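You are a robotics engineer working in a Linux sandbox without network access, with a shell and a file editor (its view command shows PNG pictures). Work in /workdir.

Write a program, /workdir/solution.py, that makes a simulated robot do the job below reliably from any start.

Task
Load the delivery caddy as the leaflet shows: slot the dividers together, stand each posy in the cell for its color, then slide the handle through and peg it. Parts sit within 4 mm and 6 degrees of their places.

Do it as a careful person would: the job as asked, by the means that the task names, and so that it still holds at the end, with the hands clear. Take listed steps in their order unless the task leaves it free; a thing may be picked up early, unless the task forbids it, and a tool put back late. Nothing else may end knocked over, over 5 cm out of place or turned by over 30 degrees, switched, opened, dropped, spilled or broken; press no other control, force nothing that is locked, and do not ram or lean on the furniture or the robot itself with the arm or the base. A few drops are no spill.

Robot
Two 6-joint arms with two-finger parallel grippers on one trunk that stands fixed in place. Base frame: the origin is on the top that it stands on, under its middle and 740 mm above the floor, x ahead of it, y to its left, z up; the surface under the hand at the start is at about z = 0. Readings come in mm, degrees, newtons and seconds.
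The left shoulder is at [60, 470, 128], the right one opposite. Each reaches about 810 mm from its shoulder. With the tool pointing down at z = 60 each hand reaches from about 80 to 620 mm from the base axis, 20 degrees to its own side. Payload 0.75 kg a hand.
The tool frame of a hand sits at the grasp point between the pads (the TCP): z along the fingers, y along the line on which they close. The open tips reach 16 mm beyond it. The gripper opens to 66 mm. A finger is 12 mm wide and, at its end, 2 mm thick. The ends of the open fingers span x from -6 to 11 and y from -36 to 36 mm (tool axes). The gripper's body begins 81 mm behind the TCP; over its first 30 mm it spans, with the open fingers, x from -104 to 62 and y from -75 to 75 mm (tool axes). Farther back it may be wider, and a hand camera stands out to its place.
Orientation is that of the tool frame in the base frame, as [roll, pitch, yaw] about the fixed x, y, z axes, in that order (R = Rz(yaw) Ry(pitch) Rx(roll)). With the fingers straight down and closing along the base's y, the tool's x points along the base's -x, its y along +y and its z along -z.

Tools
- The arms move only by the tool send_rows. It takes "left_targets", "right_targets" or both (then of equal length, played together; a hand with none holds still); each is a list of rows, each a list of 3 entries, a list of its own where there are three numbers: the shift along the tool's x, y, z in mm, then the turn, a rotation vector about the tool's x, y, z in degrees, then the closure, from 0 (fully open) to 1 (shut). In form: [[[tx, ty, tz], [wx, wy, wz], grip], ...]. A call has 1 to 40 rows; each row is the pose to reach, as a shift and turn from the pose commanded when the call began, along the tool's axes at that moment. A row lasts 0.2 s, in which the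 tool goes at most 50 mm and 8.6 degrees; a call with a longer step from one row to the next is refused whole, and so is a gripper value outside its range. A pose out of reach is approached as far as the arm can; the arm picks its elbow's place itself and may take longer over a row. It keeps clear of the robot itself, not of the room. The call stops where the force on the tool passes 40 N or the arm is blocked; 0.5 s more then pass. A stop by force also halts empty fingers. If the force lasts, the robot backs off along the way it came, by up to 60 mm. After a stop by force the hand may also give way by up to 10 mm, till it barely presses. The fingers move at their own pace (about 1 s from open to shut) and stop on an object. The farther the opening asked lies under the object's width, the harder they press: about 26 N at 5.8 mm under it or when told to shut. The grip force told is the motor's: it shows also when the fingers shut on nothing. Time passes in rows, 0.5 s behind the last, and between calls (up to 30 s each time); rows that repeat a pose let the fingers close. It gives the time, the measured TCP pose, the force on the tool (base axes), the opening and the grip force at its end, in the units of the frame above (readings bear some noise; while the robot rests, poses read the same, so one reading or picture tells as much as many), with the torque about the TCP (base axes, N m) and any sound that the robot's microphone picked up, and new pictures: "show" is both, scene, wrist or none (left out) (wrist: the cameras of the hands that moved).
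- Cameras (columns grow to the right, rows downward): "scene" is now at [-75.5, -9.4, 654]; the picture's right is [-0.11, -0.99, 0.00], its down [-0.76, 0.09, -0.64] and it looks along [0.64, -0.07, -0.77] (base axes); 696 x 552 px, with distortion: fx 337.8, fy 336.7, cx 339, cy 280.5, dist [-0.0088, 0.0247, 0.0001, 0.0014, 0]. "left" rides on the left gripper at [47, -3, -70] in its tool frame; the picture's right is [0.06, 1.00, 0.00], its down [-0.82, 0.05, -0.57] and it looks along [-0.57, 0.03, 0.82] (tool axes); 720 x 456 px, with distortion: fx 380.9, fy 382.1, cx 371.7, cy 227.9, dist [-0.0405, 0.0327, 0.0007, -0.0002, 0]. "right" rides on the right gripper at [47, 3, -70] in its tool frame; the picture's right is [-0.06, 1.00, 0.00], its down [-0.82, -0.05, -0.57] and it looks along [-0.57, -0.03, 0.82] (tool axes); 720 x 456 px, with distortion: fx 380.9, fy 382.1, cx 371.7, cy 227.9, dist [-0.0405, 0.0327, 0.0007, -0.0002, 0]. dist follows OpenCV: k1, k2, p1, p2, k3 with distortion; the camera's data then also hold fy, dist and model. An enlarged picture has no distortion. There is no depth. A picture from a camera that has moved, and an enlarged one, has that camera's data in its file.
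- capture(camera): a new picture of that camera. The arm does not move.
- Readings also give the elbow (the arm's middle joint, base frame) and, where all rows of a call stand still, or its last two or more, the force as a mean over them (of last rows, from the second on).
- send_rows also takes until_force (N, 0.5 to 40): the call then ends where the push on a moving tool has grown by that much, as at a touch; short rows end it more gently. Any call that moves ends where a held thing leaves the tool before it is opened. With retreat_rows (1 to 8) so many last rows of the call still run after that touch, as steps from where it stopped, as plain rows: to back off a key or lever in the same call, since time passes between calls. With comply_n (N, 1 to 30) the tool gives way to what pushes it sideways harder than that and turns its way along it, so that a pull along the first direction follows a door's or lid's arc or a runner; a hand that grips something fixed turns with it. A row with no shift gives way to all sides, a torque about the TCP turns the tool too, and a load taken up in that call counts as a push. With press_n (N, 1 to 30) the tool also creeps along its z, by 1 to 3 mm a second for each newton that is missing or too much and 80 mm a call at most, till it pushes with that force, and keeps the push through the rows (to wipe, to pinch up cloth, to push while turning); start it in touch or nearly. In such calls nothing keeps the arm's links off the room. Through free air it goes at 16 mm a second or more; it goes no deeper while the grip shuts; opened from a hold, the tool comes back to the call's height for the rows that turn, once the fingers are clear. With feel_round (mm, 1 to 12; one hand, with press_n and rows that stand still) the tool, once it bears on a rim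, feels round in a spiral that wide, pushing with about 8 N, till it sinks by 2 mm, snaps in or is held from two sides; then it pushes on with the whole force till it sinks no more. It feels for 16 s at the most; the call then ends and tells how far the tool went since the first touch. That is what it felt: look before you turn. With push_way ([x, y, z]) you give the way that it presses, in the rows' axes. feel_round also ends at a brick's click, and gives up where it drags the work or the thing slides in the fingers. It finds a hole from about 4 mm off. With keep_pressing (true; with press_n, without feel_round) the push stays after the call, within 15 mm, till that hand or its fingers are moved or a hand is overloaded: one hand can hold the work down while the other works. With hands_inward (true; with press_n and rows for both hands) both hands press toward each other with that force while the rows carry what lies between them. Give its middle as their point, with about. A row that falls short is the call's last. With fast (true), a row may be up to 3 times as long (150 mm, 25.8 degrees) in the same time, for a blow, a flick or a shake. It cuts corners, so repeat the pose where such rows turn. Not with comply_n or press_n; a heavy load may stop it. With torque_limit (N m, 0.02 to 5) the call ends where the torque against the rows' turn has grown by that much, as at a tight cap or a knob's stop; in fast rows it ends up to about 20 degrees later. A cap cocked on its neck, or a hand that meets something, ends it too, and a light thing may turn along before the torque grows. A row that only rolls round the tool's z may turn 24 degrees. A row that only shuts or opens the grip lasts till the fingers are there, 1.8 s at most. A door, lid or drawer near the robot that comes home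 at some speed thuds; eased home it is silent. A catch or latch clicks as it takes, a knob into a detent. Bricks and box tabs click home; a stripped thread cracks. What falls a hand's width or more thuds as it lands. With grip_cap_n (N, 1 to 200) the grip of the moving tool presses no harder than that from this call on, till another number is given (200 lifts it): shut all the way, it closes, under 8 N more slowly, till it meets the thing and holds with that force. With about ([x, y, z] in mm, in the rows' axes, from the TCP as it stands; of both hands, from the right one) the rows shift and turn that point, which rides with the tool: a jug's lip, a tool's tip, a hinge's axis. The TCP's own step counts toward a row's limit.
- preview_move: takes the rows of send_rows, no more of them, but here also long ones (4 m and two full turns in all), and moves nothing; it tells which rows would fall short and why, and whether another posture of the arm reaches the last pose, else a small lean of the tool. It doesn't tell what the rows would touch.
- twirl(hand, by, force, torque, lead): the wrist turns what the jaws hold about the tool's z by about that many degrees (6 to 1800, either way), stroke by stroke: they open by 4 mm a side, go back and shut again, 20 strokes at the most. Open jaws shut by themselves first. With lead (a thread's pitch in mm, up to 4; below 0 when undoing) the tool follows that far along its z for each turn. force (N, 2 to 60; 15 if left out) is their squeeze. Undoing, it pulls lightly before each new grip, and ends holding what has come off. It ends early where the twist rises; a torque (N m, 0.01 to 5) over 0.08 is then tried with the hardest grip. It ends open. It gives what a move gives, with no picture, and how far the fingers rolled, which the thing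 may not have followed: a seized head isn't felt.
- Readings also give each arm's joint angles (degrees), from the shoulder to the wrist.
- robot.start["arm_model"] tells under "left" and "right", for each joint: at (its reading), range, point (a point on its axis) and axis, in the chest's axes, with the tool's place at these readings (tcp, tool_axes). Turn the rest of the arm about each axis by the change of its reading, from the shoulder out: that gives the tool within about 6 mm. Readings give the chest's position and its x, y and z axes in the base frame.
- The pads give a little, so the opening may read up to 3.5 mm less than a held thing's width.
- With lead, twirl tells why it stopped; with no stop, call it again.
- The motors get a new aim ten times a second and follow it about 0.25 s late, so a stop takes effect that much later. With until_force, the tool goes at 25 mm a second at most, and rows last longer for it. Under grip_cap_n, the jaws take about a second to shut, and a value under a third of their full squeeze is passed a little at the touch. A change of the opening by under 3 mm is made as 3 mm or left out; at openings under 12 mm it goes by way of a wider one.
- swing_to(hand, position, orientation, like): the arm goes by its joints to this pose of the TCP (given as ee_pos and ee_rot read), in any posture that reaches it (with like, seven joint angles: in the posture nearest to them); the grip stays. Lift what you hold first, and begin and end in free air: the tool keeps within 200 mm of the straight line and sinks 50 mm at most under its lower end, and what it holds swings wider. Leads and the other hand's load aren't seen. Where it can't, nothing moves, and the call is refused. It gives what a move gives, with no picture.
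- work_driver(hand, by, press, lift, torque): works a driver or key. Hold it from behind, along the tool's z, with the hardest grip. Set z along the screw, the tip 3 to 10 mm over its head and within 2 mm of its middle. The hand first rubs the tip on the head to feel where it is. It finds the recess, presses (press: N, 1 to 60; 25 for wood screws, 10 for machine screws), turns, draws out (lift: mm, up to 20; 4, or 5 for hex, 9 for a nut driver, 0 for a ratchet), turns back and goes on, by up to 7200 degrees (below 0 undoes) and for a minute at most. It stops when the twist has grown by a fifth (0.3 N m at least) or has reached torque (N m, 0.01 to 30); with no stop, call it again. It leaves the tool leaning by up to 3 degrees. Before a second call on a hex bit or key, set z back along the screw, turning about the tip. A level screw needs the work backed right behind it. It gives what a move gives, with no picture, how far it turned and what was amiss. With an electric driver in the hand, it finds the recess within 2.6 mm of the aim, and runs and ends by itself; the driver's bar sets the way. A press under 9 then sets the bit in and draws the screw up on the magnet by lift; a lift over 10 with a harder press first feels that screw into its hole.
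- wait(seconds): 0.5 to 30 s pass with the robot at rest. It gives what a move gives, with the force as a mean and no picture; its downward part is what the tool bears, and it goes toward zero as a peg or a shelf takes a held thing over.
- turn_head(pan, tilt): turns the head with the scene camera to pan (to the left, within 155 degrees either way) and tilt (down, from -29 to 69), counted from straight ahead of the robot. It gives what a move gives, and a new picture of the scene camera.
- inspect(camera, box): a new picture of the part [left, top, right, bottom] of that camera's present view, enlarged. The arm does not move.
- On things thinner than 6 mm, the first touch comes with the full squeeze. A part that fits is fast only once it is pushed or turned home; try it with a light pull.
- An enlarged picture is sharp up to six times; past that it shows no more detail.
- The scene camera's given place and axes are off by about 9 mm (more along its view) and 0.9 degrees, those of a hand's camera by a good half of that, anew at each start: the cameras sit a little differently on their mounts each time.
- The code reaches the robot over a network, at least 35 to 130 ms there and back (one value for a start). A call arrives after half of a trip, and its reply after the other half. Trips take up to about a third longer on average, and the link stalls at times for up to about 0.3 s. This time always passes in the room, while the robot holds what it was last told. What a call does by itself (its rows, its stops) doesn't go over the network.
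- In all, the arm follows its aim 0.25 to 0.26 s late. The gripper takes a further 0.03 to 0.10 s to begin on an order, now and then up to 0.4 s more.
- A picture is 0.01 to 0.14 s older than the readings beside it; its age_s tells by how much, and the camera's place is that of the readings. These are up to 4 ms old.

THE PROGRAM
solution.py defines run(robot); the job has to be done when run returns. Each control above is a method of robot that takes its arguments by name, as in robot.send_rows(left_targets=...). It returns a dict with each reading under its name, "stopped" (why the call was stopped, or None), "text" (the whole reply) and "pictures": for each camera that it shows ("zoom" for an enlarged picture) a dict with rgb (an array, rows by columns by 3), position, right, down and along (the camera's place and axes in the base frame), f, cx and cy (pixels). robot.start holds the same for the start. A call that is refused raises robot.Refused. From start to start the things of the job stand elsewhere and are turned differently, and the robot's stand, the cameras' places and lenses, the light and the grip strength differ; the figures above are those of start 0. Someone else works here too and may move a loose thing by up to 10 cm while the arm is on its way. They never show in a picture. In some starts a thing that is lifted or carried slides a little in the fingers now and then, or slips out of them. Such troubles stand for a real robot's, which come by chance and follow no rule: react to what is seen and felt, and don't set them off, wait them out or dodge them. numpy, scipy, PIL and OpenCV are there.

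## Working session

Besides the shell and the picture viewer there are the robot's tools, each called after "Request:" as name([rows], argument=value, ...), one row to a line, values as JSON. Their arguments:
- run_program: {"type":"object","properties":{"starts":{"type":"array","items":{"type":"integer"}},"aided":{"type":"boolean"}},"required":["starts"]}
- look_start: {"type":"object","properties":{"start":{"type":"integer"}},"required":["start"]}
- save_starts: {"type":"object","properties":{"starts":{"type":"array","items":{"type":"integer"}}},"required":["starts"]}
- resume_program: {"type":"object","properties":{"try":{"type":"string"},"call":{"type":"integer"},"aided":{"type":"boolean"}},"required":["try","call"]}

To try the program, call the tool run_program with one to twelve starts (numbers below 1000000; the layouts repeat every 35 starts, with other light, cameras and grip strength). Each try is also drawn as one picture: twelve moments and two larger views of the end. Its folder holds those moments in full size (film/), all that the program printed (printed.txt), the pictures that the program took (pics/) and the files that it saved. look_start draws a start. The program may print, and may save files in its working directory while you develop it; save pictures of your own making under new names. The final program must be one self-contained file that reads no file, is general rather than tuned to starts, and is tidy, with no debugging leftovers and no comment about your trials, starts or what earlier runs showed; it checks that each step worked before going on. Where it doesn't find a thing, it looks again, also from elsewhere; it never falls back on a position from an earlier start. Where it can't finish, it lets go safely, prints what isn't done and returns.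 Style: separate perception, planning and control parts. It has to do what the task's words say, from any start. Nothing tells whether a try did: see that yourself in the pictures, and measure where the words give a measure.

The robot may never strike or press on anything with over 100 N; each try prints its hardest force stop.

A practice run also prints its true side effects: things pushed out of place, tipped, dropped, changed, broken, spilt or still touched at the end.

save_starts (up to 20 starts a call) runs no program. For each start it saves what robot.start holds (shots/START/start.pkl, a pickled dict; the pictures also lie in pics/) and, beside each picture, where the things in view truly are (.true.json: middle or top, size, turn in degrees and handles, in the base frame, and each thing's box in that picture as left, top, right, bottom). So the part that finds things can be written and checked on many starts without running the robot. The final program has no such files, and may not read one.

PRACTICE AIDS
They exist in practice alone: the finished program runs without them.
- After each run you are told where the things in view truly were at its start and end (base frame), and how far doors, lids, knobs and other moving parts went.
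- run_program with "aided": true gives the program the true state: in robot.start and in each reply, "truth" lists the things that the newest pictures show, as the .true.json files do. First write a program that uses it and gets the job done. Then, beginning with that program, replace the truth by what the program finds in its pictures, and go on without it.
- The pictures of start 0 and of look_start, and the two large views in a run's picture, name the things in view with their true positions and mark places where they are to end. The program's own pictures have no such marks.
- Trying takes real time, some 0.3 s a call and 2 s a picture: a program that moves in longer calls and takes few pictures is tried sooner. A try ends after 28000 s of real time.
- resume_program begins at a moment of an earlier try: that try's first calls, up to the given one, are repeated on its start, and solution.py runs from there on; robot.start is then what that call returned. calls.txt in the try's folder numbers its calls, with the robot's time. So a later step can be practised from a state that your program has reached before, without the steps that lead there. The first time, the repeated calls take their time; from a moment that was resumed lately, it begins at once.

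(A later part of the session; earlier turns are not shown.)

Request:
run_program(starts=[2043,2044,2045,2046,2047,2048,2049,2050,2051,2052,2053,2054])

```text
start 2043: the program ran to its end; ended at 838 s after 609 calls; force stops 0; side effects: none; picture: runs/042_start2043/film.png
truly, at the start (base frame, mm): delivery caddy middle [341.0, 19.0, 87.0], turned -101.0 degrees; long divider middle [375.0, 351.0, 28.0], turned -2.0 degrees; short divider middle [299.0, 317.0, 28.0], turned -2.0 degrees; short divider middle [449.0, 312.0, 28.0], turned -2.0 degrees; short divider middle [373.0, 279.0, 28.0], turned -2.0 degrees; table posy middle [326.0, -282.0, 62.0], turned -96.0 degrees; table posy middle [79.0, 60.0, 62.0], turned -87.0 degrees; table posy middle [260.0, -198.0, 62.0], turned 162.0 degrees; table posy middle [522.0, -309.0, 62.0], turned 4.0 degrees; table posy middle [105.0, -69.0, 62.0], turned -153.0 degrees; table posy middle [411.0, -212.0, 62.0], turned -4.0 degrees; table posy middle [179.0, -200.0, 62.0], turned -174.0 degrees; table posy middle [150.0, -285.0, 62.0], turned -120.0 degrees; handle bar middle [188.0, 14.0, 9.0], turned -87.0 degrees; handle peg middle [247.0, 223.0, 8.0], turned 84.0 degrees; handle peg middle [78.0, 215.0, 8.0], turned -127.0 degrees
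truly, at the end (base frame, mm): delivery caddy middle [340.0, 20.0, 87.0], turned -101.0 degrees; long divider middle [340.0, 20.0, 32.0], turned 79.0 degrees; short divider middle [353.0, 83.0, 32.0], turned -11.0 degrees; short divider middle [340.0, 20.0, 32.0], turned -11.0 degrees; short divider middle [328.0, -43.0, 32.0], turned -11.0 degrees; table posy middle [378.0, 46.0, 72.0], turned -77.0 degrees; table posy middle [314.0, 56.0, 72.0], turned 3.0 degrees; table posy middle [304.0, -6.0, 72.0], turned -168.0 degrees; table posy middle [291.0, -67.0, 72.0], turned -6.0 degrees; table posy middle [390.0, 105.0, 72.0], turned -143.0 degrees; table posy middle [326.0, 117.0, 72.0], turned 35.0 degrees; table posy middle [366.0, -17.0, 72.0], turned -175.0 degrees; table posy middle [353.0, -79.0, 72.0], turned -150.0 degrees; handle bar middle [340.0, 19.0, 151.0], turned -101.0 degrees; handle peg middle [367.0, 162.0, 157.0], turned -10.0 degrees; handle peg middle [312.0, -124.0, 157.0], turned -176.0 degrees
The caddy is loaded.

start 2044: the program ran to its end; ended at 804 s after 598 calls; force stops 0; side effects: none; picture: runs/042_start2044/film.png
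truly, at the start (base frame, mm): delivery caddy middle [343.0, 122.0, 87.0], turned 95.0 degrees; long divider middle [413.0, 405.0, 28.0], turned 0.0 degrees; short divider middle [338.0, 369.0, 28.0], turned 0.0 degrees; short divider middle [488.0, 369.0, 28.0], turned 0.0 degrees; short divider middle [413.0, 333.0, 28.0], turned 0.0 degrees; table posy middle [442.0, -265.0, 62.0], turned -172.0 degrees; table posy middle [451.0, -70.0, 62.0], turned 104.0 degrees; table posy middle [539.0, -240.0, 62.0], turned 61.0 degrees; table posy middle [110.0, -62.0, 62.0], turned 69.0 degrees; table posy middle [174.0, -214.0, 62.0], turned 167.0 degrees; table posy middle [477.0, 25.0, 62.0], turned -3.0 degrees; table posy middle [437.0, -146.0, 62.0], turned 4.0 degrees; table posy middle [284.0, -111.0, 62.0], turned 20.0 degrees; handle bar middle [219.0, 103.0, 9.0], turned 91.0 degrees; handle peg middle [163.0, 316.0, 8.0], turned -137.0 degrees; handle peg middle [139.0, 217.0, 8.0], turned 10.0 degrees
truly, at the end (base frame, mm): delivery caddy middle [343.0, 122.0, 87.0], turned 95.0 degrees; long divider middle [343.0, 122.0, 32.0], turned -85.0 degrees; short divider middle [338.0, 185.0, 32.0], turned 5.0 degrees; short divider middle [348.0, 59.0, 32.0], turned 5.0 degrees; short divider middle [343.0, 122.0, 32.0], turned 4.0 degrees; table posy middle [304.0, 214.0, 72.0], turned -47.0 degrees; table posy middle [310.0, 151.0, 72.0], turned 70.0 degrees; table posy middle [313.0, 90.0, 72.0], turned 97.0 degrees; table posy middle [319.0, 23.0, 72.0], turned 141.0 degrees; table posy middle [367.0, 217.0, 72.0], turned -57.0 degrees; table posy middle [372.0, 154.0, 72.0], turned 82.0 degrees; table posy middle [379.0, 94.0, 72.0], turned 10.0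 degrees; table posy middle [385.0, 32.0, 72.0], turned -35.0 degrees; handle bar middle [343.0, 121.0, 151.0], turned 95.0 degrees; handle peg middle [356.0, -25.0, 157.0], turned -160.0 degrees; handle peg middle [332.0, 265.0, 157.0], turned 20.0 degrees
The caddy is loaded.

start 2045: the program ran to its end; ended at 905 s after 630 calls; force stops 0; side effects: none; picture: runs/042_start2045/film.png
truly, at the start (base frame, mm): delivery caddy middle [341.0, 67.0, 87.0], turned -93.0 degrees; long divider middle [418.0, 340.0, 28.0], turned -1.0 degrees; short divider middle [343.0, 306.0, 28.0], turned -1.0 degrees; short divider middle [493.0, 303.0, 28.0], turned -1.0 degrees; short divider middle [417.0, 268.0, 28.0], turned -1.0 degrees; table posy middle [332.0, -257.0, 62.0], turned -43.0 degrees; table posy middle [48.0, -228.0, 62.0], turned 29.0 degrees; table posy middle [333.0, -165.0, 62.0], turned 46.0 degrees; table posy middle [190.0, -211.0, 62.0], turned 34.0 degrees; table posy middle [440.0, -309.0, 62.0], turned -174.0 degrees; table posy middle [470.0, -208.0, 62.0], turned -24.0 degrees; table posy middle [619.0, -261.0, 62.0], turned 44.0 degrees; table posy middle [192.0, -326.0, 62.0], turned -117.0 degrees; handle bar middle [144.0, 44.0, 9.0], turned -104.0 degrees; handle peg middle [481.0, 221.0, 8.0], turned -179.0 degrees; handle peg middle [244.0, 382.0, 8.0], turned -48.0 degrees
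truly, at the end (base frame, mm): delivery caddy middle [299.0, 100.0, 87.0], turned -94.0 degrees; long divider middle [299.0, 100.0, 32.0], turned -94.0 degrees; short divider middle [303.0, 164.0, 32.0], turned -4.0 degrees; short divider middle [294.0, 37.0, 32.0], turned -4.0 degrees; short divider middle [298.0, 101.0, 32.0], turned -4.0 degrees; table posy middle [333.0, 131.0, 72.0], turned -37.0 degrees; table posy middle [327.0, 67.0, 72.0], turned 145.0 degrees; table posy middle [324.0, 4.0, 72.0], turned 32.0 degrees; table posy middle [339.0, 192.0, 72.0], turned 159.0 degrees; table posy middle [260.0, 8.0, 72.0], turned -129.0 degrees; table posy middle [275.0, 196.0, 72.0], turned 32.0 degrees; table posy middle [270.0, 135.0, 72.0], turned 8.0 degrees; table posy middle [265.0, 71.0, 72.0], turned -72.0 degrees; handle bar middle [299.0, 99.0, 151.0], turned -94.0 degrees; handle peg middle [289.0, -45.0, 157.0], turned 161.0 degrees; handle peg middle [310.0, 244.0, 157.0], turned -10.0 degrees
Setback: the caddy has been moved.
The caddy is loaded.

start 2046: the program ran to its end; ended at 808 s after 587 calls; force stops 0; side effects: none; picture: runs/042_start2046/film.png
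truly, at the start (base frame, mm): delivery caddy middle [390.0, 24.0, 87.0], turned 78.0 degrees; long divider middle [430.0, 363.0, 28.0], turned -6.0 degrees; short divider middle [352.0, 335.0, 28.0], turned -6.0 degrees; short divider middle [501.0, 319.0, 28.0], turned -6.0 degrees; short divider middle [423.0, 291.0, 28.0], turned -6.0 degrees; table posy middle [275.0, -354.0, 62.0], turned 19.0 degrees; table posy middle [402.0, -294.0, 62.0], turned -84.0 degrees; table posy middle [609.0, -279.0, 62.0], turned -125.0 degrees; table posy middle [305.0, -173.0, 62.0], turned -73.0 degrees; table posy middle [399.0, -214.0, 62.0], turned -154.0 degrees; table posy middle [497.0, -236.0, 62.0], turned -86.0 degrees; table posy middle [44.0, -109.0, 62.0], turned -64.0 degrees; table posy middle [93.0, -256.0, 62.0], turned 103.0 degrees; handle bar middle [186.0, 61.0, 9.0], turned 86.0 degrees; handle peg middle [237.0, 349.0, 8.0], turned -172.0 degrees; handle peg middle [121.0, 224.0, 8.0], turned 96.0 degrees
truly, at the end (base frame, mm): delivery caddy middle [390.0, 24.0, 87.0], turned 78.0 degrees; long divider middle [390.0, 25.0, 32.0], turned -102.0 degrees; short divider middle [376.0, -37.0, 32.0], turned -12.0 degrees; short divider middle [404.0, 87.0, 32.0], turned -12.0 degrees; short divider middle [390.0, 25.0, 32.0], turned -12.0 degrees; table posy middle [430.0, 49.0, 72.0], turned 11.0 degrees; table posy middle [414.0, -13.0, 72.0], turned -87.0 degrees; table posy middle [353.0, 0.0, 72.0], turned -127.0 degrees; table posy middle [442.0, 110.0, 72.0], turned -87.0 degrees; table posy middle [340.0, -59.0, 72.0], turned 170.0 degrees; table posy middle [380.0, 123.0, 72.0], turned -89.0 degrees; table posy middle [366.0, 63.0, 72.0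], turned -97.0 degrees; table posy middle [402.0, -73.0, 72.0], turned 81.0 degrees; handle bar middle [390.0, 24.0, 151.0], turned 78.0 degrees; handle peg middle [359.0, -117.0, 157.0], turned 123.0 degrees; handle peg middle [420.0, 167.0, 157.0], turned -21.0 degrees
The caddy is loaded.

start 2047: the program ran to its end; ended at 765 s after 575 calls; force stops 0; side effects: none; picture: runs/042_start2047/film.png
truly, at the start (base frame, mm): delivery caddy middle [319.0, 1.0, 87.0], turned -87.0 degrees; long divider middle [350.0, 281.0, 28.0], turned 0.0 degrees; short divider middle [275.0, 245.0, 28.0], turned 0.0 degrees; short divider middle [425.0, 245.0, 28.0], turned 0.0 degrees; short divider middle [350.0, 209.0, 28.0], turned 0.0 degrees; table posy middle [227.0, -358.0, 62.0], turned -71.0 degrees; table posy middle [116.0, -9.0, 62.0], turned -96.0 degrees; table posy middle [405.0, -337.0, 62.0], turned 89.0 degrees; table posy middle [242.0, -186.0, 62.0], turned -176.0 degrees; table posy middle [115.0, -243.0, 62.0], turned 175.0 degrees; table posy middle [347.0, -204.0, 62.0], turned -51.0 degrees; table posy middle [131.0, -331.0, 62.0], turned -91.0 degrees; table posy middle [579.0, -295.0, 62.0], turned 42.0 degrees; handle bar middle [182.0, -33.0, 9.0], turned -88.0 degrees; handle peg middle [100.0, 310.0, 8.0], turned 168.0 degrees; handle peg middle [227.0, 332.0, 8.0], turned 6.0 degrees
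truly, at the end (base frame, mm): delivery caddy middle [319.0, 1.0, 87.0], turned -87.0 degrees; long divider middle [319.0, 1.0, 32.0], turned -87.0 degrees; short divider middle [322.0, -63.0, 32.0], turned 3.0 degrees; short divider middle [319.0, 1.0, 32.0], turned 3.0 degrees; short divider middle [316.0, 64.0, 32.0], turned 3.0 degrees; table posy middle [282.0, 94.0, 72.0], turned -128.0 degrees; table posy middle [353.0, -29.0, 72.0], turned -113.0 degrees; table posy middle [354.0, -91.0, 72.0], turned 62.0 degrees; table posy middle [346.0, 96.0, 72.0], turned -173.0 degrees; table posy middle [291.0, -94.0, 72.0], turned 148.0 degrees; table posy middle [349.0, 34.0, 72.0], turned -28.0 degrees; table posy middle [287.0, 31.0, 72.0], turned 132.0 degrees; table posy middle [289.0, -32.0, 72.0], turned 46.0 degrees; handle bar middle [320.0, 0.0, 151.0], turned -87.0 degrees; handle peg middle [326.0, -145.0, 157.0], turned 168.0 degrees; handle peg middle [313.0, 145.0, 157.0], turned 4.0 degrees
The caddy is loaded.

start 2048: the program ran to its end; ended at 771 s after 581 calls; force stops 0; side effects: none; picture: runs/042_start2048/film.png
truly, at the start (base frame, mm): delivery caddy middle [338.0, 60.0, 87.0], turned -89.0 degrees; long divider middle [400.0, 381.0, 28.0], turned 0.0 degrees; short divider middle [325.0, 345.0, 28.0], turned 0.0 degrees; short divider middle [475.0, 345.0, 28.0], turned 0.0 degrees; short divider middle [400.0, 309.0, 28.0], turned 0.0 degrees; table posy middle [268.0, -223.0, 62.0], turned -84.0 degrees; table posy middle [635.0, -230.0, 62.0], turned 167.0 degrees; table posy middle [107.0, -247.0, 62.0], turned -162.0 degrees; table posy middle [160.0, 145.0, 62.0], turned 33.0 degrees; table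 posy middle [303.0, -306.0, 62.0], turned -68.0 degrees; table posy middle [419.0, -225.0, 62.0], turned 56.0 degrees; table posy middle [525.0, -182.0, 62.0], turned 169.0 degrees; table posy middle [457.0, 5.0, 62.0], turned -5.0 degrees; handle bar middle [231.0, 77.0, 9.0], turned -90.0 degrees; handle peg middle [290.0, 268.0, 8.0], turned 128.0 degrees; handle peg middle [406.0, 443.0, 8.0], turned -51.0 degrees
truly, at the end (base frame, mm): delivery caddy middle [341.0, 59.0, 87.0], turned -90.0 degrees; long divider middle [341.0, 58.0, 32.0], turned -90.0 degrees; short divider middle [341.0, 123.0, 32.0], turned 0.0 degrees; short divider middle [341.0, 59.0, 32.0], turned 0.0 degrees; short divider middle [341.0, -5.0, 32.0], turned 0.0 degrees; table posy middle [373.0, 88.0, 72.0], turned -50.0 degrees; table posy middle [309.0, 90.0, 72.0], turned -172.0 degrees; table posy middle [373.0, -37.0, 72.0], turned -141.0 degrees; table posy middle [373.0, 154.0, 72.0], turned -7.0 degrees; table posy middle [310.0, -37.0, 72.0], turned -50.0 degrees; table posy middle [309.0, 154.0, 72.0], turned 119.0 degrees; table posy middle [373.0, 27.0, 72.0], turned -139.0 degrees; table posy middle [310.0, 27.0, 72.0], turned -94.0 degrees; handle bar middle [341.0, 57.0, 151.0], turned -90.0 degrees; handle peg middle [342.0, -88.0, 157.0], turned -166.0 degrees; handle peg middle [340.0, 203.0, 157.0], turned 4.0 degrees
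The caddy is loaded.

start 2049: the program ran to its end; ended at 614 s after 305 calls; force stops 0; side effects: none; picture: runs/042_start2049/film.png
truly, at the start (base frame, mm): delivery caddy middle [354.0, 84.0, 87.0], turned -86.0 degrees; long divider middle [395.0, 382.0, 28.0], turned -6.0 degrees; short divider middle [316.0, 354.0, 28.0], turned -6.0 degrees; short divider middle [466.0, 338.0, 28.0], turned -6.0 degrees; short divider middle [387.0, 310.0, 28.0], turned -6.0 degrees; table posy middle [292.0, -288.0, 62.0], turned 90.0 degrees; table posy middle [347.0, -184.0, 62.0], turned 73.0 degrees; table posy middle [558.0, -324.0, 62.0], turned -147.0 degrees; table posy middle [111.0, -109.0, 62.0], turned -137.0 degrees; table posy middle [56.0, -214.0, 62.0], turned 81.0 degrees; table posy middle [374.0, -288.0, 62.0], turned -82.0 degrees; table posy middle [461.0, -181.0, 62.0], turned 152.0 degrees; table posy middle [170.0, -279.0, 62.0], turned -129.0 degrees; handle bar middle [225.0, -38.0, 9.0], turned -81.0 degrees; handle peg middle [141.0, 42.0, 8.0], turned -116.0 degrees; handle peg middle [125.0, 267.0, 8.0], turned -150.0 degrees
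truly, at the end (base frame, mm): delivery caddy middle [409.0, 113.0, 87.0], turned -89.0 degrees; long divider middle [389.0, 366.0, 28.0], turned -6.0 degrees; short divider middle [316.0, 352.0, 28.0], turned -6.0 degrees; short divider middle [465.0, 337.0, 28.0], turned -6.0 degrees; short divider middle [387.0, 311.0, 28.0], turned -6.0 degrees; table posy middle [292.0, -288.0, 62.0], turned 90.0 degrees; table posy middle [347.0, -184.0, 62.0], turned 73.0 degrees; table posy middle [558.0, -324.0, 62.0], turned -147.0 degrees; table posy middle [111.0, -109.0, 62.0], turned -137.0 degrees; table posy middle [56.0, -214.0, 62.0], turned 81.0 degrees; table posy middle [374.0, -288.0, 62.0], turned -82.0 degrees; table posy middle [461.0, -181.0, 62.0], turned 152.0 degrees; table posy middle [170.0, -279.0, 62.0], turned -129.0 degrees; handle bar middle [225.0, -38.0, 9.0], turned -81.0 degrees; handle peg middle [141.0, 42.0, 8.0], turned -116.0 degrees; handle peg middle [125.0, 267.0, 8.0], turned -150.0 degrees
Setback: the caddy has been moved.
Setback: the long divider slipped out of the left hand.
Setback: the long divider is not where it was expected.
Setback: the long divider is not where it was expected.
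Setback: the long divider is not where it was expected.
Setback: the long divider is not where it was expected.
Setback: the long divider is not where it was expected.
Setback: the long divider is not where it was expected.
Giving up: too many setbacks.
Not done: the long divider, the right short divider, the middle short divider, the left short divider, the yellow posy of the back row, the pink posy of the back row, the purple posy of the back row, the white posy of the back row, the pink posy of the front row, the white posy of the front row, the yellow posy of the front row, the purple posy of the front row, the handle, the left peg, the right peg

start 2050: the program ran to its end; ended at 786 s after 593 calls; force stops 0; side effects: none; picture: runs/042_start2050/film.png
truly, at the start (base frame, mm): delivery caddy middle [384.0, 67.0, 87.0], turned -95.0 degrees; long divider middle [400.0, 364.0, 28.0], turned -12.0 degrees; short divider middle [320.0, 344.0, 28.0], turned -12.0 degrees; short divider middle [467.0, 314.0, 28.0], turned -12.0 degrees; short divider middle [386.0, 294.0, 28.0], turned -12.0 degrees; table posy middle [103.0, -124.0, 62.0], turned 124.0 degrees; table posy middle [449.0, -315.0, 62.0], turned 6.0 degrees; table posy middle [299.0, -348.0, 62.0], turned 87.0 degrees; table posy middle [100.0, 7.0, 62.0], turned -42.0 degrees; table posy middle [299.0, -272.0, 62.0], turned -161.0 degrees; table posy middle [415.0, -231.0, 62.0], turned 103.0 degrees; table posy middle [33.0, -215.0, 62.0], turned 57.0 degrees; table posy middle [305.0, -176.0, 62.0], turned 36.0 degrees; handle bar middle [189.0, -49.0, 9.0], turned 84.0 degrees; handle peg middle [177.0, 179.0, 8.0], turned 169.0 degrees; handle peg middle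 [115.0, 185.0, 8.0], turned 80.0 degrees
truly, at the end (base frame, mm): delivery caddy middle [383.0, 67.0, 87.0], turned -95.0 degrees; long divider middle [383.0, 67.0, 32.0], turned -95.0 degrees; short divider middle [389.0, 131.0, 32.0], turned -5.0 degrees; short divider middle [383.0, 68.0, 32.0], turned -5.0 degrees; short divider middle [378.0, 4.0, 32.0], turned -5.0 degrees; table posy middle [418.0, 96.0, 72.0], turned 169.0 degrees; table posy middle [355.0, 101.0, 72.0], turned 70.0 degrees; table posy middle [350.0, 40.0, 72.0], turned 142.0 degrees; table posy middle [423.0, 160.0, 72.0], turned -129.0 degrees; table posy middle [342.0, -24.0, 72.0], turned -167.0 degrees; table posy middle [360.0, 164.0, 72.0], turned -172.0 degrees; table posy middle [413.0, 33.0, 72.0], turned -178.0 degrees; table posy middle [406.0, -29.0, 72.0], turned 21.0 degrees; handle bar middle [384.0, 67.0, 151.0], turned 85.0 degrees; handle peg middle [371.0, -78.0, 157.0], turned 159.0 degrees; handle peg middle [396.0, 211.0, 157.0], turned -3.0 degrees
The caddy is loaded.

start 2051: the program ran to its end; ended at 791 s after 580 calls; force stops 0; side effects: none; picture: runs/042_start2051/film.png
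truly, at the start (base frame, mm): delivery caddy middle [322.0, 14.0, 87.0], turned -91.0 degrees; long divider middle [400.0, 331.0, 28.0], turned 0.0 degrees; short divider middle [325.0, 295.0, 28.0], turned 0.0 degrees; short divider middle [475.0, 295.0, 28.0], turned 0.0 degrees; short divider middle [400.0, 259.0, 28.0], turned 0.0 degrees; table posy middle [421.0, -189.0, 62.0], turned 8.0 degrees; table posy middle [329.0, -233.0, 62.0], turned 18.0 degrees; table posy middle [574.0, -241.0, 62.0], turned 61.0 degrees; table posy middle [84.0, -118.0, 62.0], turned 48.0 degrees; table posy middle [452.0, 56.0, 62.0], turned 35.0 degrees; table posy middle [294.0, -334.0, 62.0], turned 56.0 degrees; table posy middle [224.0, -200.0, 62.0], turned 162.0 degrees; table posy middle [616.0, -338.0, 62.0], turned 81.0 degrees; handle bar middle [219.0, 36.0, 9.0], turned -89.0 degrees; handle peg middle [401.0, 399.0, 8.0], turned -15.0 degrees; handle peg middle [168.0, 20.0, 8.0], turned 1.0 degrees
truly, at the end (base frame, mm): delivery caddy middle [322.0, 14.0, 87.0], turned -91.0 degrees; long divider middle [322.0, 14.0, 32.0], turned -91.0 degrees; short divider middle [320.0, -49.0, 32.0], turned -1.0 degrees; short divider middle [324.0, 78.0, 32.0], turned -1.0 degrees; short divider middle [322.0, 14.0, 32.0], turned -1.0 degrees; table posy middle [294.0, 110.0, 72.0], turned -64.0 degrees; table posy middle [292.0, 47.0, 72.0], turned 59.0 degrees; table posy middle [290.0, -16.0, 72.0], turned 69.0 degrees; table posy middle [288.0, -80.0, 72.0], turned 91.0 degrees; table posy middle [356.0, 108.0, 72.0], turned 44.0 degrees; table posy middle [353.0, 44.0, 72.0], turned 75.0 degrees; table posy middle [353.0, -17.0, 72.0], turned 160.0 degrees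; table posy middle [351.0, -80.0, 72.0], turned 49.0 degrees; handle bar middle [322.0, 14.0, 151.0], turned -91.0 degrees; handle peg middle [318.0, -132.0, 157.0], turned -167.0 degrees; handle peg middle [325.0, 158.0, 157.0], turned -26.0 degrees
The caddy is loaded.

start 2052: the program ran to its end; ended at 817 s after 609 calls; force stops 0; side effects: none; picture: runs/042_start2052/film.png
truly, at the start (base frame, mm): delivery caddy middle [327.0, 20.0, 87.0], turned -92.0 degrees; long divider middle [408.0, 364.0, 28.0], turned 11.0 degrees; short divider middle [342.0, 314.0, 28.0], turned 11.0 degrees; short divider middle [489.0, 343.0, 28.0], turned 11.0 degrees; short divider middle [422.0, 294.0, 28.0], turned 11.0 degrees; table posy middle [531.0, -347.0, 62.0], turned 166.0 degrees; table posy middle [300.0, -231.0, 62.0], turned -98.0 degrees; table posy middle [569.0, -242.0, 62.0], turned 37.0 degrees; table posy middle [213.0, -189.0, 62.0], turned -97.0 degrees; table posy middle [143.0, -95.0, 62.0], turned -172.0 degrees; table posy middle [470.0, 33.0, 62.0], turned -167.0 degrees; table posy middle [394.0, -192.0, 62.0], turned 67.0 degrees; table posy middle [354.0, -339.0, 62.0], turned -114.0 degrees; handle bar middle [214.0, 24.0, 9.0], turned -87.0 degrees; handle peg middle [255.0, 217.0, 8.0], turned 2.0 degrees; handle peg middle [457.0, 200.0, 8.0], turned 124.0 degrees
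truly, at the end (base frame, mm): delivery caddy middle [327.0, 20.0, 87.0], turned -92.0 degrees; long divider middle [327.0, 19.0, 32.0], turned -92.0 degrees; short divider middle [325.0, -44.0, 32.0], turned -2.0 degrees; short divider middle [330.0, 83.0, 32.0], turned -2.0 degrees; short divider middle [327.0, 19.0, 32.0], turned -2.0 degrees; table posy middle [299.0, 114.0, 72.0], turned -97.0 degrees; table posy middle [299.0, 53.0, 72.0], turned -154.0 degrees; table posy middle [295.0, -11.0, 72.0], turned 44.0 degrees; table posy middle [294.0, -74.0, 72.0], turned -93.0 degrees; table posy middle [362.0, 113.0, 72.0], turned -136.0 degrees; table posy middle [358.0, 49.0, 72.0], turned -160.0 degrees; table posy middle [358.0, -13.0, 72.0], turned 64.0 degrees; table posy middle [355.0, -76.0, 72.0], turned -148.0 degrees; handle bar middle [327.0, 19.0, 151.0], turned -92.0 degrees; handle peg middle [333.0, 164.0, 157.0], turned -17.0 degrees; handle peg middle [323.0, -126.0, 157.0], turned -166.0 degrees
The caddy is loaded.

start 2053: the program ran to its end; ended at 750 s after 585 calls; force stops 0; side effects: none; picture: runs/042_start2053/film.png
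truly, at the start (base frame, mm): delivery caddy middle [333.0, 80.0, 87.0], turned -96.0 degrees; long divider middle [384.0, 420.0, 28.0], turned 2.0 degrees; short divider middle [310.0, 381.0, 28.0], turned 2.0 degrees; short divider middle [460.0, 387.0, 28.0], turned 2.0 degrees; short divider middle [387.0, 348.0, 28.0], turned 2.0 degrees; table posy middle [129.0, -39.0, 62.0], turned -17.0 degrees; table posy middle [316.0, -186.0, 62.0], turned 125.0 degrees; table posy middle [399.0, -232.0, 62.0], turned 3.0 degrees; table posy middle [478.0, -77.0, 62.0], turned -167.0 degrees; table posy middle [224.0, -197.0, 62.0], turned -64.0 degrees; table posy middle [509.0, -220.0, 62.0], turned -57.0 degrees; table posy middle [399.0, -147.0, 62.0], turned 89.0 degrees; table posy middle [75.0, -218.0, 62.0], turned 30.0 degrees; handle bar middle [201.0, 76.0, 9.0], turned -89.0 degrees; handle peg middle [137.0, 51.0, 8.0], turned 123.0 degrees; handle peg middle [145.0, 100.0, 8.0], turned -40.0 degrees
truly, at the end (base frame, mm): delivery caddy middle [334.0, 80.0, 87.0], turned -96.0 degrees; long divider middle [334.0, 80.0, 32.0], turned 84.0 degrees; short divider middle [333.0, 80.0, 32.0], turned 174.0 degrees; short divider middle [340.0, 143.0, 32.0], turned -6.0 degrees; short divider middle [327.0, 17.0, 32.0], turned -6.0 degrees; table posy middle [368.0, 107.0, 72.0], turned -33.0 degrees; table posy middle [362.0, 46.0, 72.0], turned 29.0 degrees; table posy middle [298.0, 52.0, 72.0], turned 7.0 degrees; table posy middle [375.0, 170.0, 72.0], turned -54.0 degrees; table posy middle [292.0, -11.0, 72.0], turned -12.0 degrees; table posy middle [311.0, 177.0, 72.0], turned 41.0 degrees; table posy middle [304.0, 117.0, 72.0], turned 111.0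 degrees; table posy middle [354.0, -17.0, 72.0], turned 25.0 degrees; handle bar middle [333.0, 80.0, 151.0], turned -96.0 degrees; handle peg middle [318.0, -64.0, 157.0], turned -170.0 degrees; handle peg middle [347.0, 224.0, 157.0], turned 18.0 degrees
The caddy is loaded.

start 2054: the program ran to its end; ended at 803 s after 568 calls; force stops 0; side effects: none; picture: runs/042_start2054/film.png
truly, at the start (base frame, mm): delivery caddy middle [334.0, 1.0, 87.0], turned -110.0 degrees; long divider middle [370.0, 303.0, 28.0], turned -7.0 degrees; short divider middle [291.0, 276.0, 28.0], turned -7.0 degrees; short divider middle [440.0, 258.0, 28.0], turned -7.0 degrees; short divider middle [361.0, 231.0, 28.0], turned -7.0 degrees; table posy middle [536.0, -314.0, 62.0], turned -17.0 degrees; table posy middle [31.0, -259.0, 62.0], turned 107.0 degrees; table posy middle [268.0, -291.0, 62.0], turned 1.0 degrees; table posy middle [158.0, -249.0, 62.0], turned 32.0 degrees; table posy middle [256.0, -386.0, 62.0], turned 4.0 degrees; table posy middle [412.0, -336.0, 62.0], turned 27.0 degrees; table posy middle [391.0, -234.0, 62.0], turned 16.0 degrees; table posy middle [107.0, -26.0, 62.0], turned 36.0 degrees; handle bar middle [175.0, 1.0, 9.0], turned -88.0 degrees; handle peg middle [88.0, 128.0, 8.0], turned -126.0 degrees; handle peg middle [275.0, 351.0, 8.0], turned 146.0 degrees
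truly, at the end (base frame, mm): delivery caddy middle [336.0, 0.0, 87.0], turned -111.0 degrees; long divider middle [336.0, 0.0, 32.0], turned -111.0 degrees; short divider middle [313.0, -59.0, 32.0], turned -21.0 degrees; short divider middle [358.0, 59.0, 32.0], turned -21.0 degrees; short divider middle [336.0, 1.0, 32.0], turned -21.0 degrees; table posy middle [378.0, 18.0, 72.0], turned -28.0 degrees; table posy middle [317.0, 41.0, 72.0], turned -123.0 degrees; table posy middle [296.0, -18.0, 72.0], turned 10.0 degrees; table posy middle [273.0, -77.0, 72.0], turned 21.0 degrees; table posy middle [400.0, 78.0, 72.0], turned -18.0 degrees; table posy middle [340.0, 100.0, 72.0], turned 106.0 degrees; table posy middle [354.0, -41.0, 72.0], turned 14.0 degrees; table posy middle [332.0, -100.0, 72.0], turned 56.0 degrees; handle bar middle [336.0, -1.0, 151.0], turned -111.0 degrees; handle peg middle [388.0, 136.0, 157.0], turned 174.0 degrees; handle peg middle [285.0, -136.0, 157.0], turned 114.0 degrees
The caddy is loaded.
```

```bash
cd /workdir && python3 dev/meas.py <<'E'
2043 340 20 -101|340 20 79|353 83 -11 340 20 -11 328 -43 -11|378 46 314 56 304 -6 291 -67 390 105 326 117 366 -17 353 -79|340 19 -101|367 162 312 -124
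2044 343 122 95|343 122 -85|338 185 5 348 59 5 343 122 4|304 214 310 151 313 90 319 23 367 217 372 154 379 94 385 32|343 121 95|356 -25 332 265
2045 299 100 -94|299 100 -94|303 164 -4 294 37 -4 298 101 -4|333 131 327 67 324 4 339 192 260 8 275 196 270 135 265 71|299 99 -94|289 -45 310 244
2046 390 24 78|390 25 -102|376 -37 -12 404 87 -12 390 25 -12|430 49 414 -13 353 0 442 110 340 -59 380 123 366 63 402 -73|390 24 78|359 -117 420 167
2047 319 1 -87|319 1 -87|322 -63 3 319 1 3 316 64 3|282 94 353 -29 354 -91 346 96 291 -94 349 34 287 31 289 -32|320 0 -87|326 -145 313 145
2048 341 59 -90|341 58 -90|341 123 0 341 59 0 341 -5 0|373 88 309 90 373 -37 373 154 310 -37 309 154 373 27 310 27|341 57 -90|342 -88 340 203
2050 383 67 -95|383 67 -95|389 131 -5 383 68 -5 378 4 -5|418 96 355 101 350 40 423 160 342 -24 360 164 413 33 406 -29|384 67 85|371 -78 396 211
2051 322 14 -91|322 14 -91|320 -49 -1 324 78 -1 322 14 -1|294 110 292 47 290 -16 288 -80 356 108 353 44 353 -17 351 -80|322 14 -91|318 -132 325 158
2052 327 20 -92|327 19 -92|325 -44 -2 330 83 -2 327 19 -2|299 114 299 53 295 -11 294 -74 362 113 358 49 358 -13 355 -76|327 19 -92|333 164 323 -126
2053 334 80 -96|334 80 84|333 80 174 340 143 -6 327 17 -6|368 107 362 46 298 52 375 170 292 -11 311 177 304 117 354 -17|333 80 -96|318 -64 347 224
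2054 336 0 -111|336 0 -111|313 -59 -21 358 59 -21 336 1 -21|378 18 317 41 296 -18 273 -77 400 78 340 100 354 -41 332 -100|336 -1 -111|388 136 285 -136
E
ls runs/042_start2049 runs/042_start2049/pics | head -80; cat runs/042_start2049/printed.txt; head -70 runs/042_start2049/calls.txt | cut -c1-150
```

```text
2043 div 1.5 posy 2.1 bar 1.0 peg 1.6 turn 0 OK  bar x 1.0
2044 div 0.5 posy 2.8 bar 1.0 peg 3.0 turn 1 OK  bar x 1.0
2045 div 1.4 posy 2.0 bar 1.0 peg 1.8 turn 0 OK  bar x 1.0
2046 div 1.6 posy 2.9 bar 0.0 peg 1.9 turn 0 OK  bar x 0.0
2047 div 1.1 posy 1.8 bar 1.4 peg 2.4 turn 0 OK  bar x 1.1
2048 div 1.0 posy 2.5 bar 2.0 peg 2.2 turn 0 OK  bar x 2.0
2050 div 1.3 posy 2.0 bar 1.0 peg 1.5 turn 0 OK  bar x -0.1
2051 div 1.4 posy 2.1 bar 0.0 peg 2.0 turn 0 OK  bar x 0.0
2052 div 1.1 posy 2.4 bar 1.0 peg 2.1 turn 0 OK  bar x 1.0
2053 div 1.0 posy 3.1 bar 1.0 peg 2.6 turn 0 OK  bar x 0.1
2054 div 1.0 posy 1.3 bar 1.0 peg 1.4 turn 0 OK  bar x 0.9
runs/042_start2049:
calls.txt
film
film.png
pics
printed.txt
solution.py

runs/042_start2049/pics:
000_left.json
000_left.png
000_right.json
000_right.png
000_scene.json
000_scene.png
006_scene.json
006_scene.png
007_zoom.json
007_zoom.png
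008_zoom.json
008_zoom.png
009_zoom.json
009_zoom.png
010_zoom.json
010_zoom.png
011_zoom.json
011_zoom.png
012_zoom.json
012_zoom.png
013_zoom.json
013_zoom.png
017_left.json
017_left.png
021_left.json
021_left.png
026_left.json
026_left.png
031_left.json
031_left.png
035_left.json
035_left.png
039_left.json
039_left.png
043_left.json
043_left.png
046_zoom.json
046_zoom.png
050_right.json
050_right.png
054_right.json
054_right.png
058_right.json
058_right.png
063_right.json
063_right.png
067_right.json
067_right.png
070_right.json
070_right.png
074_right.json
074_right.png
077_right.json
077_right.png
081_right.json
081_right.png
084_right.json
084_right.png
088_right.json
088_right.png
091_right.json
091_right.png
095_right.json
095_right.png
098_right.json
098_right.png
101_zoom.json
101_zoom.png
102_left.json
102_left.png
103_right.json
Setback: the caddy has been moved.
Setback: the long divider slipped out of the left hand.
Setback: the long divider is not where it was expected.
Setback: the long divider is not where it was expected.
Setback: the long divider is not where it was expected.
Setback: the long divider is not where it was expected.
Setback: the long divider is not where it was expected.
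Setback: the long divider is not where it was expected.
Giving up: too many setbacks.
Not done: the long divider, the right short divider, the middle short divider, the left short divider, the yellow posy of the back row, the pink posy of the back row, the purple posy of the back row, the white posy of the back row, the pink posy of the front row, the white posy of the front row, the yellow posy of the front row, the purple posy of the front row, the handle, the left peg, the right peg
1 0.9 s swing_to
2 4.3 s send_rows
3 5.2 s swing_to
4 8.8 s send_rows
5 9.9 s turn_head
6 10.0 s inspect
7 10.1 s inspect
8 10.3 s inspect
9 10.4 s inspect
10 10.5 s inspect
11 10.6 s inspect
12 14.0 s inspect
13 27.5 s send_rows
14 28.4 s send_rows
15 28.4 s capture
16 36.5 s send_rows
17 37.3 s send_rows
18 37.4 s capture
19 46.3 s send_rows
20 49.8 s send_rows
21 50.6 s send_rows
22 50.7 s capture
23 59.6 s send_rows
24 62.0 s send_rows
25 62.8 s send_rows
26 62.9 s capture
27 68.2 s send_rows
28 69.1 s send_rows
29 69.2 s capture
30 73.2 s send_rows
31 74.0 s send_rows
32 74.1 s capture
33 78.6 s send_rows
34 79.4 s send_rows
35 79.5 s capture
36 84.7 s send_rows
37 84.8 s inspect
38 89.7 s send_rows
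39 90.5 s send_rows
40 90.6 s capture
41 96.8 s send_rows
42 97.6 s send_rows
43 97.7 s capture
44 101.3 s send_rows
45 102.1 s send_rows
46 102.2 s capture
47 111.1 s send_rows
48 112.2 s send_rows
49 113.0 s send_rows
50 113.1 s capture
51 117.2 s send_rows
52 118.0 s send_rows
53 118.1 s capture
54 120.4 s send_rows
55 121.2 s send_rows
56 121.3 s capture
57 125.9 s send_rows
58 126.7 s send_rows
59 126.8 s capture
60 129.7 s send_rows
61 130.5 s send_rows
62 130.6 s capture
63 138.3 s send_rows
64 139.1 s send_rows
65 139.2 s capture
66 142.3 s send_rows
67 143.1 s send_rows
68 143.2 s capture
69 147.2 s send_rows
70 148.0 s send_rows
```

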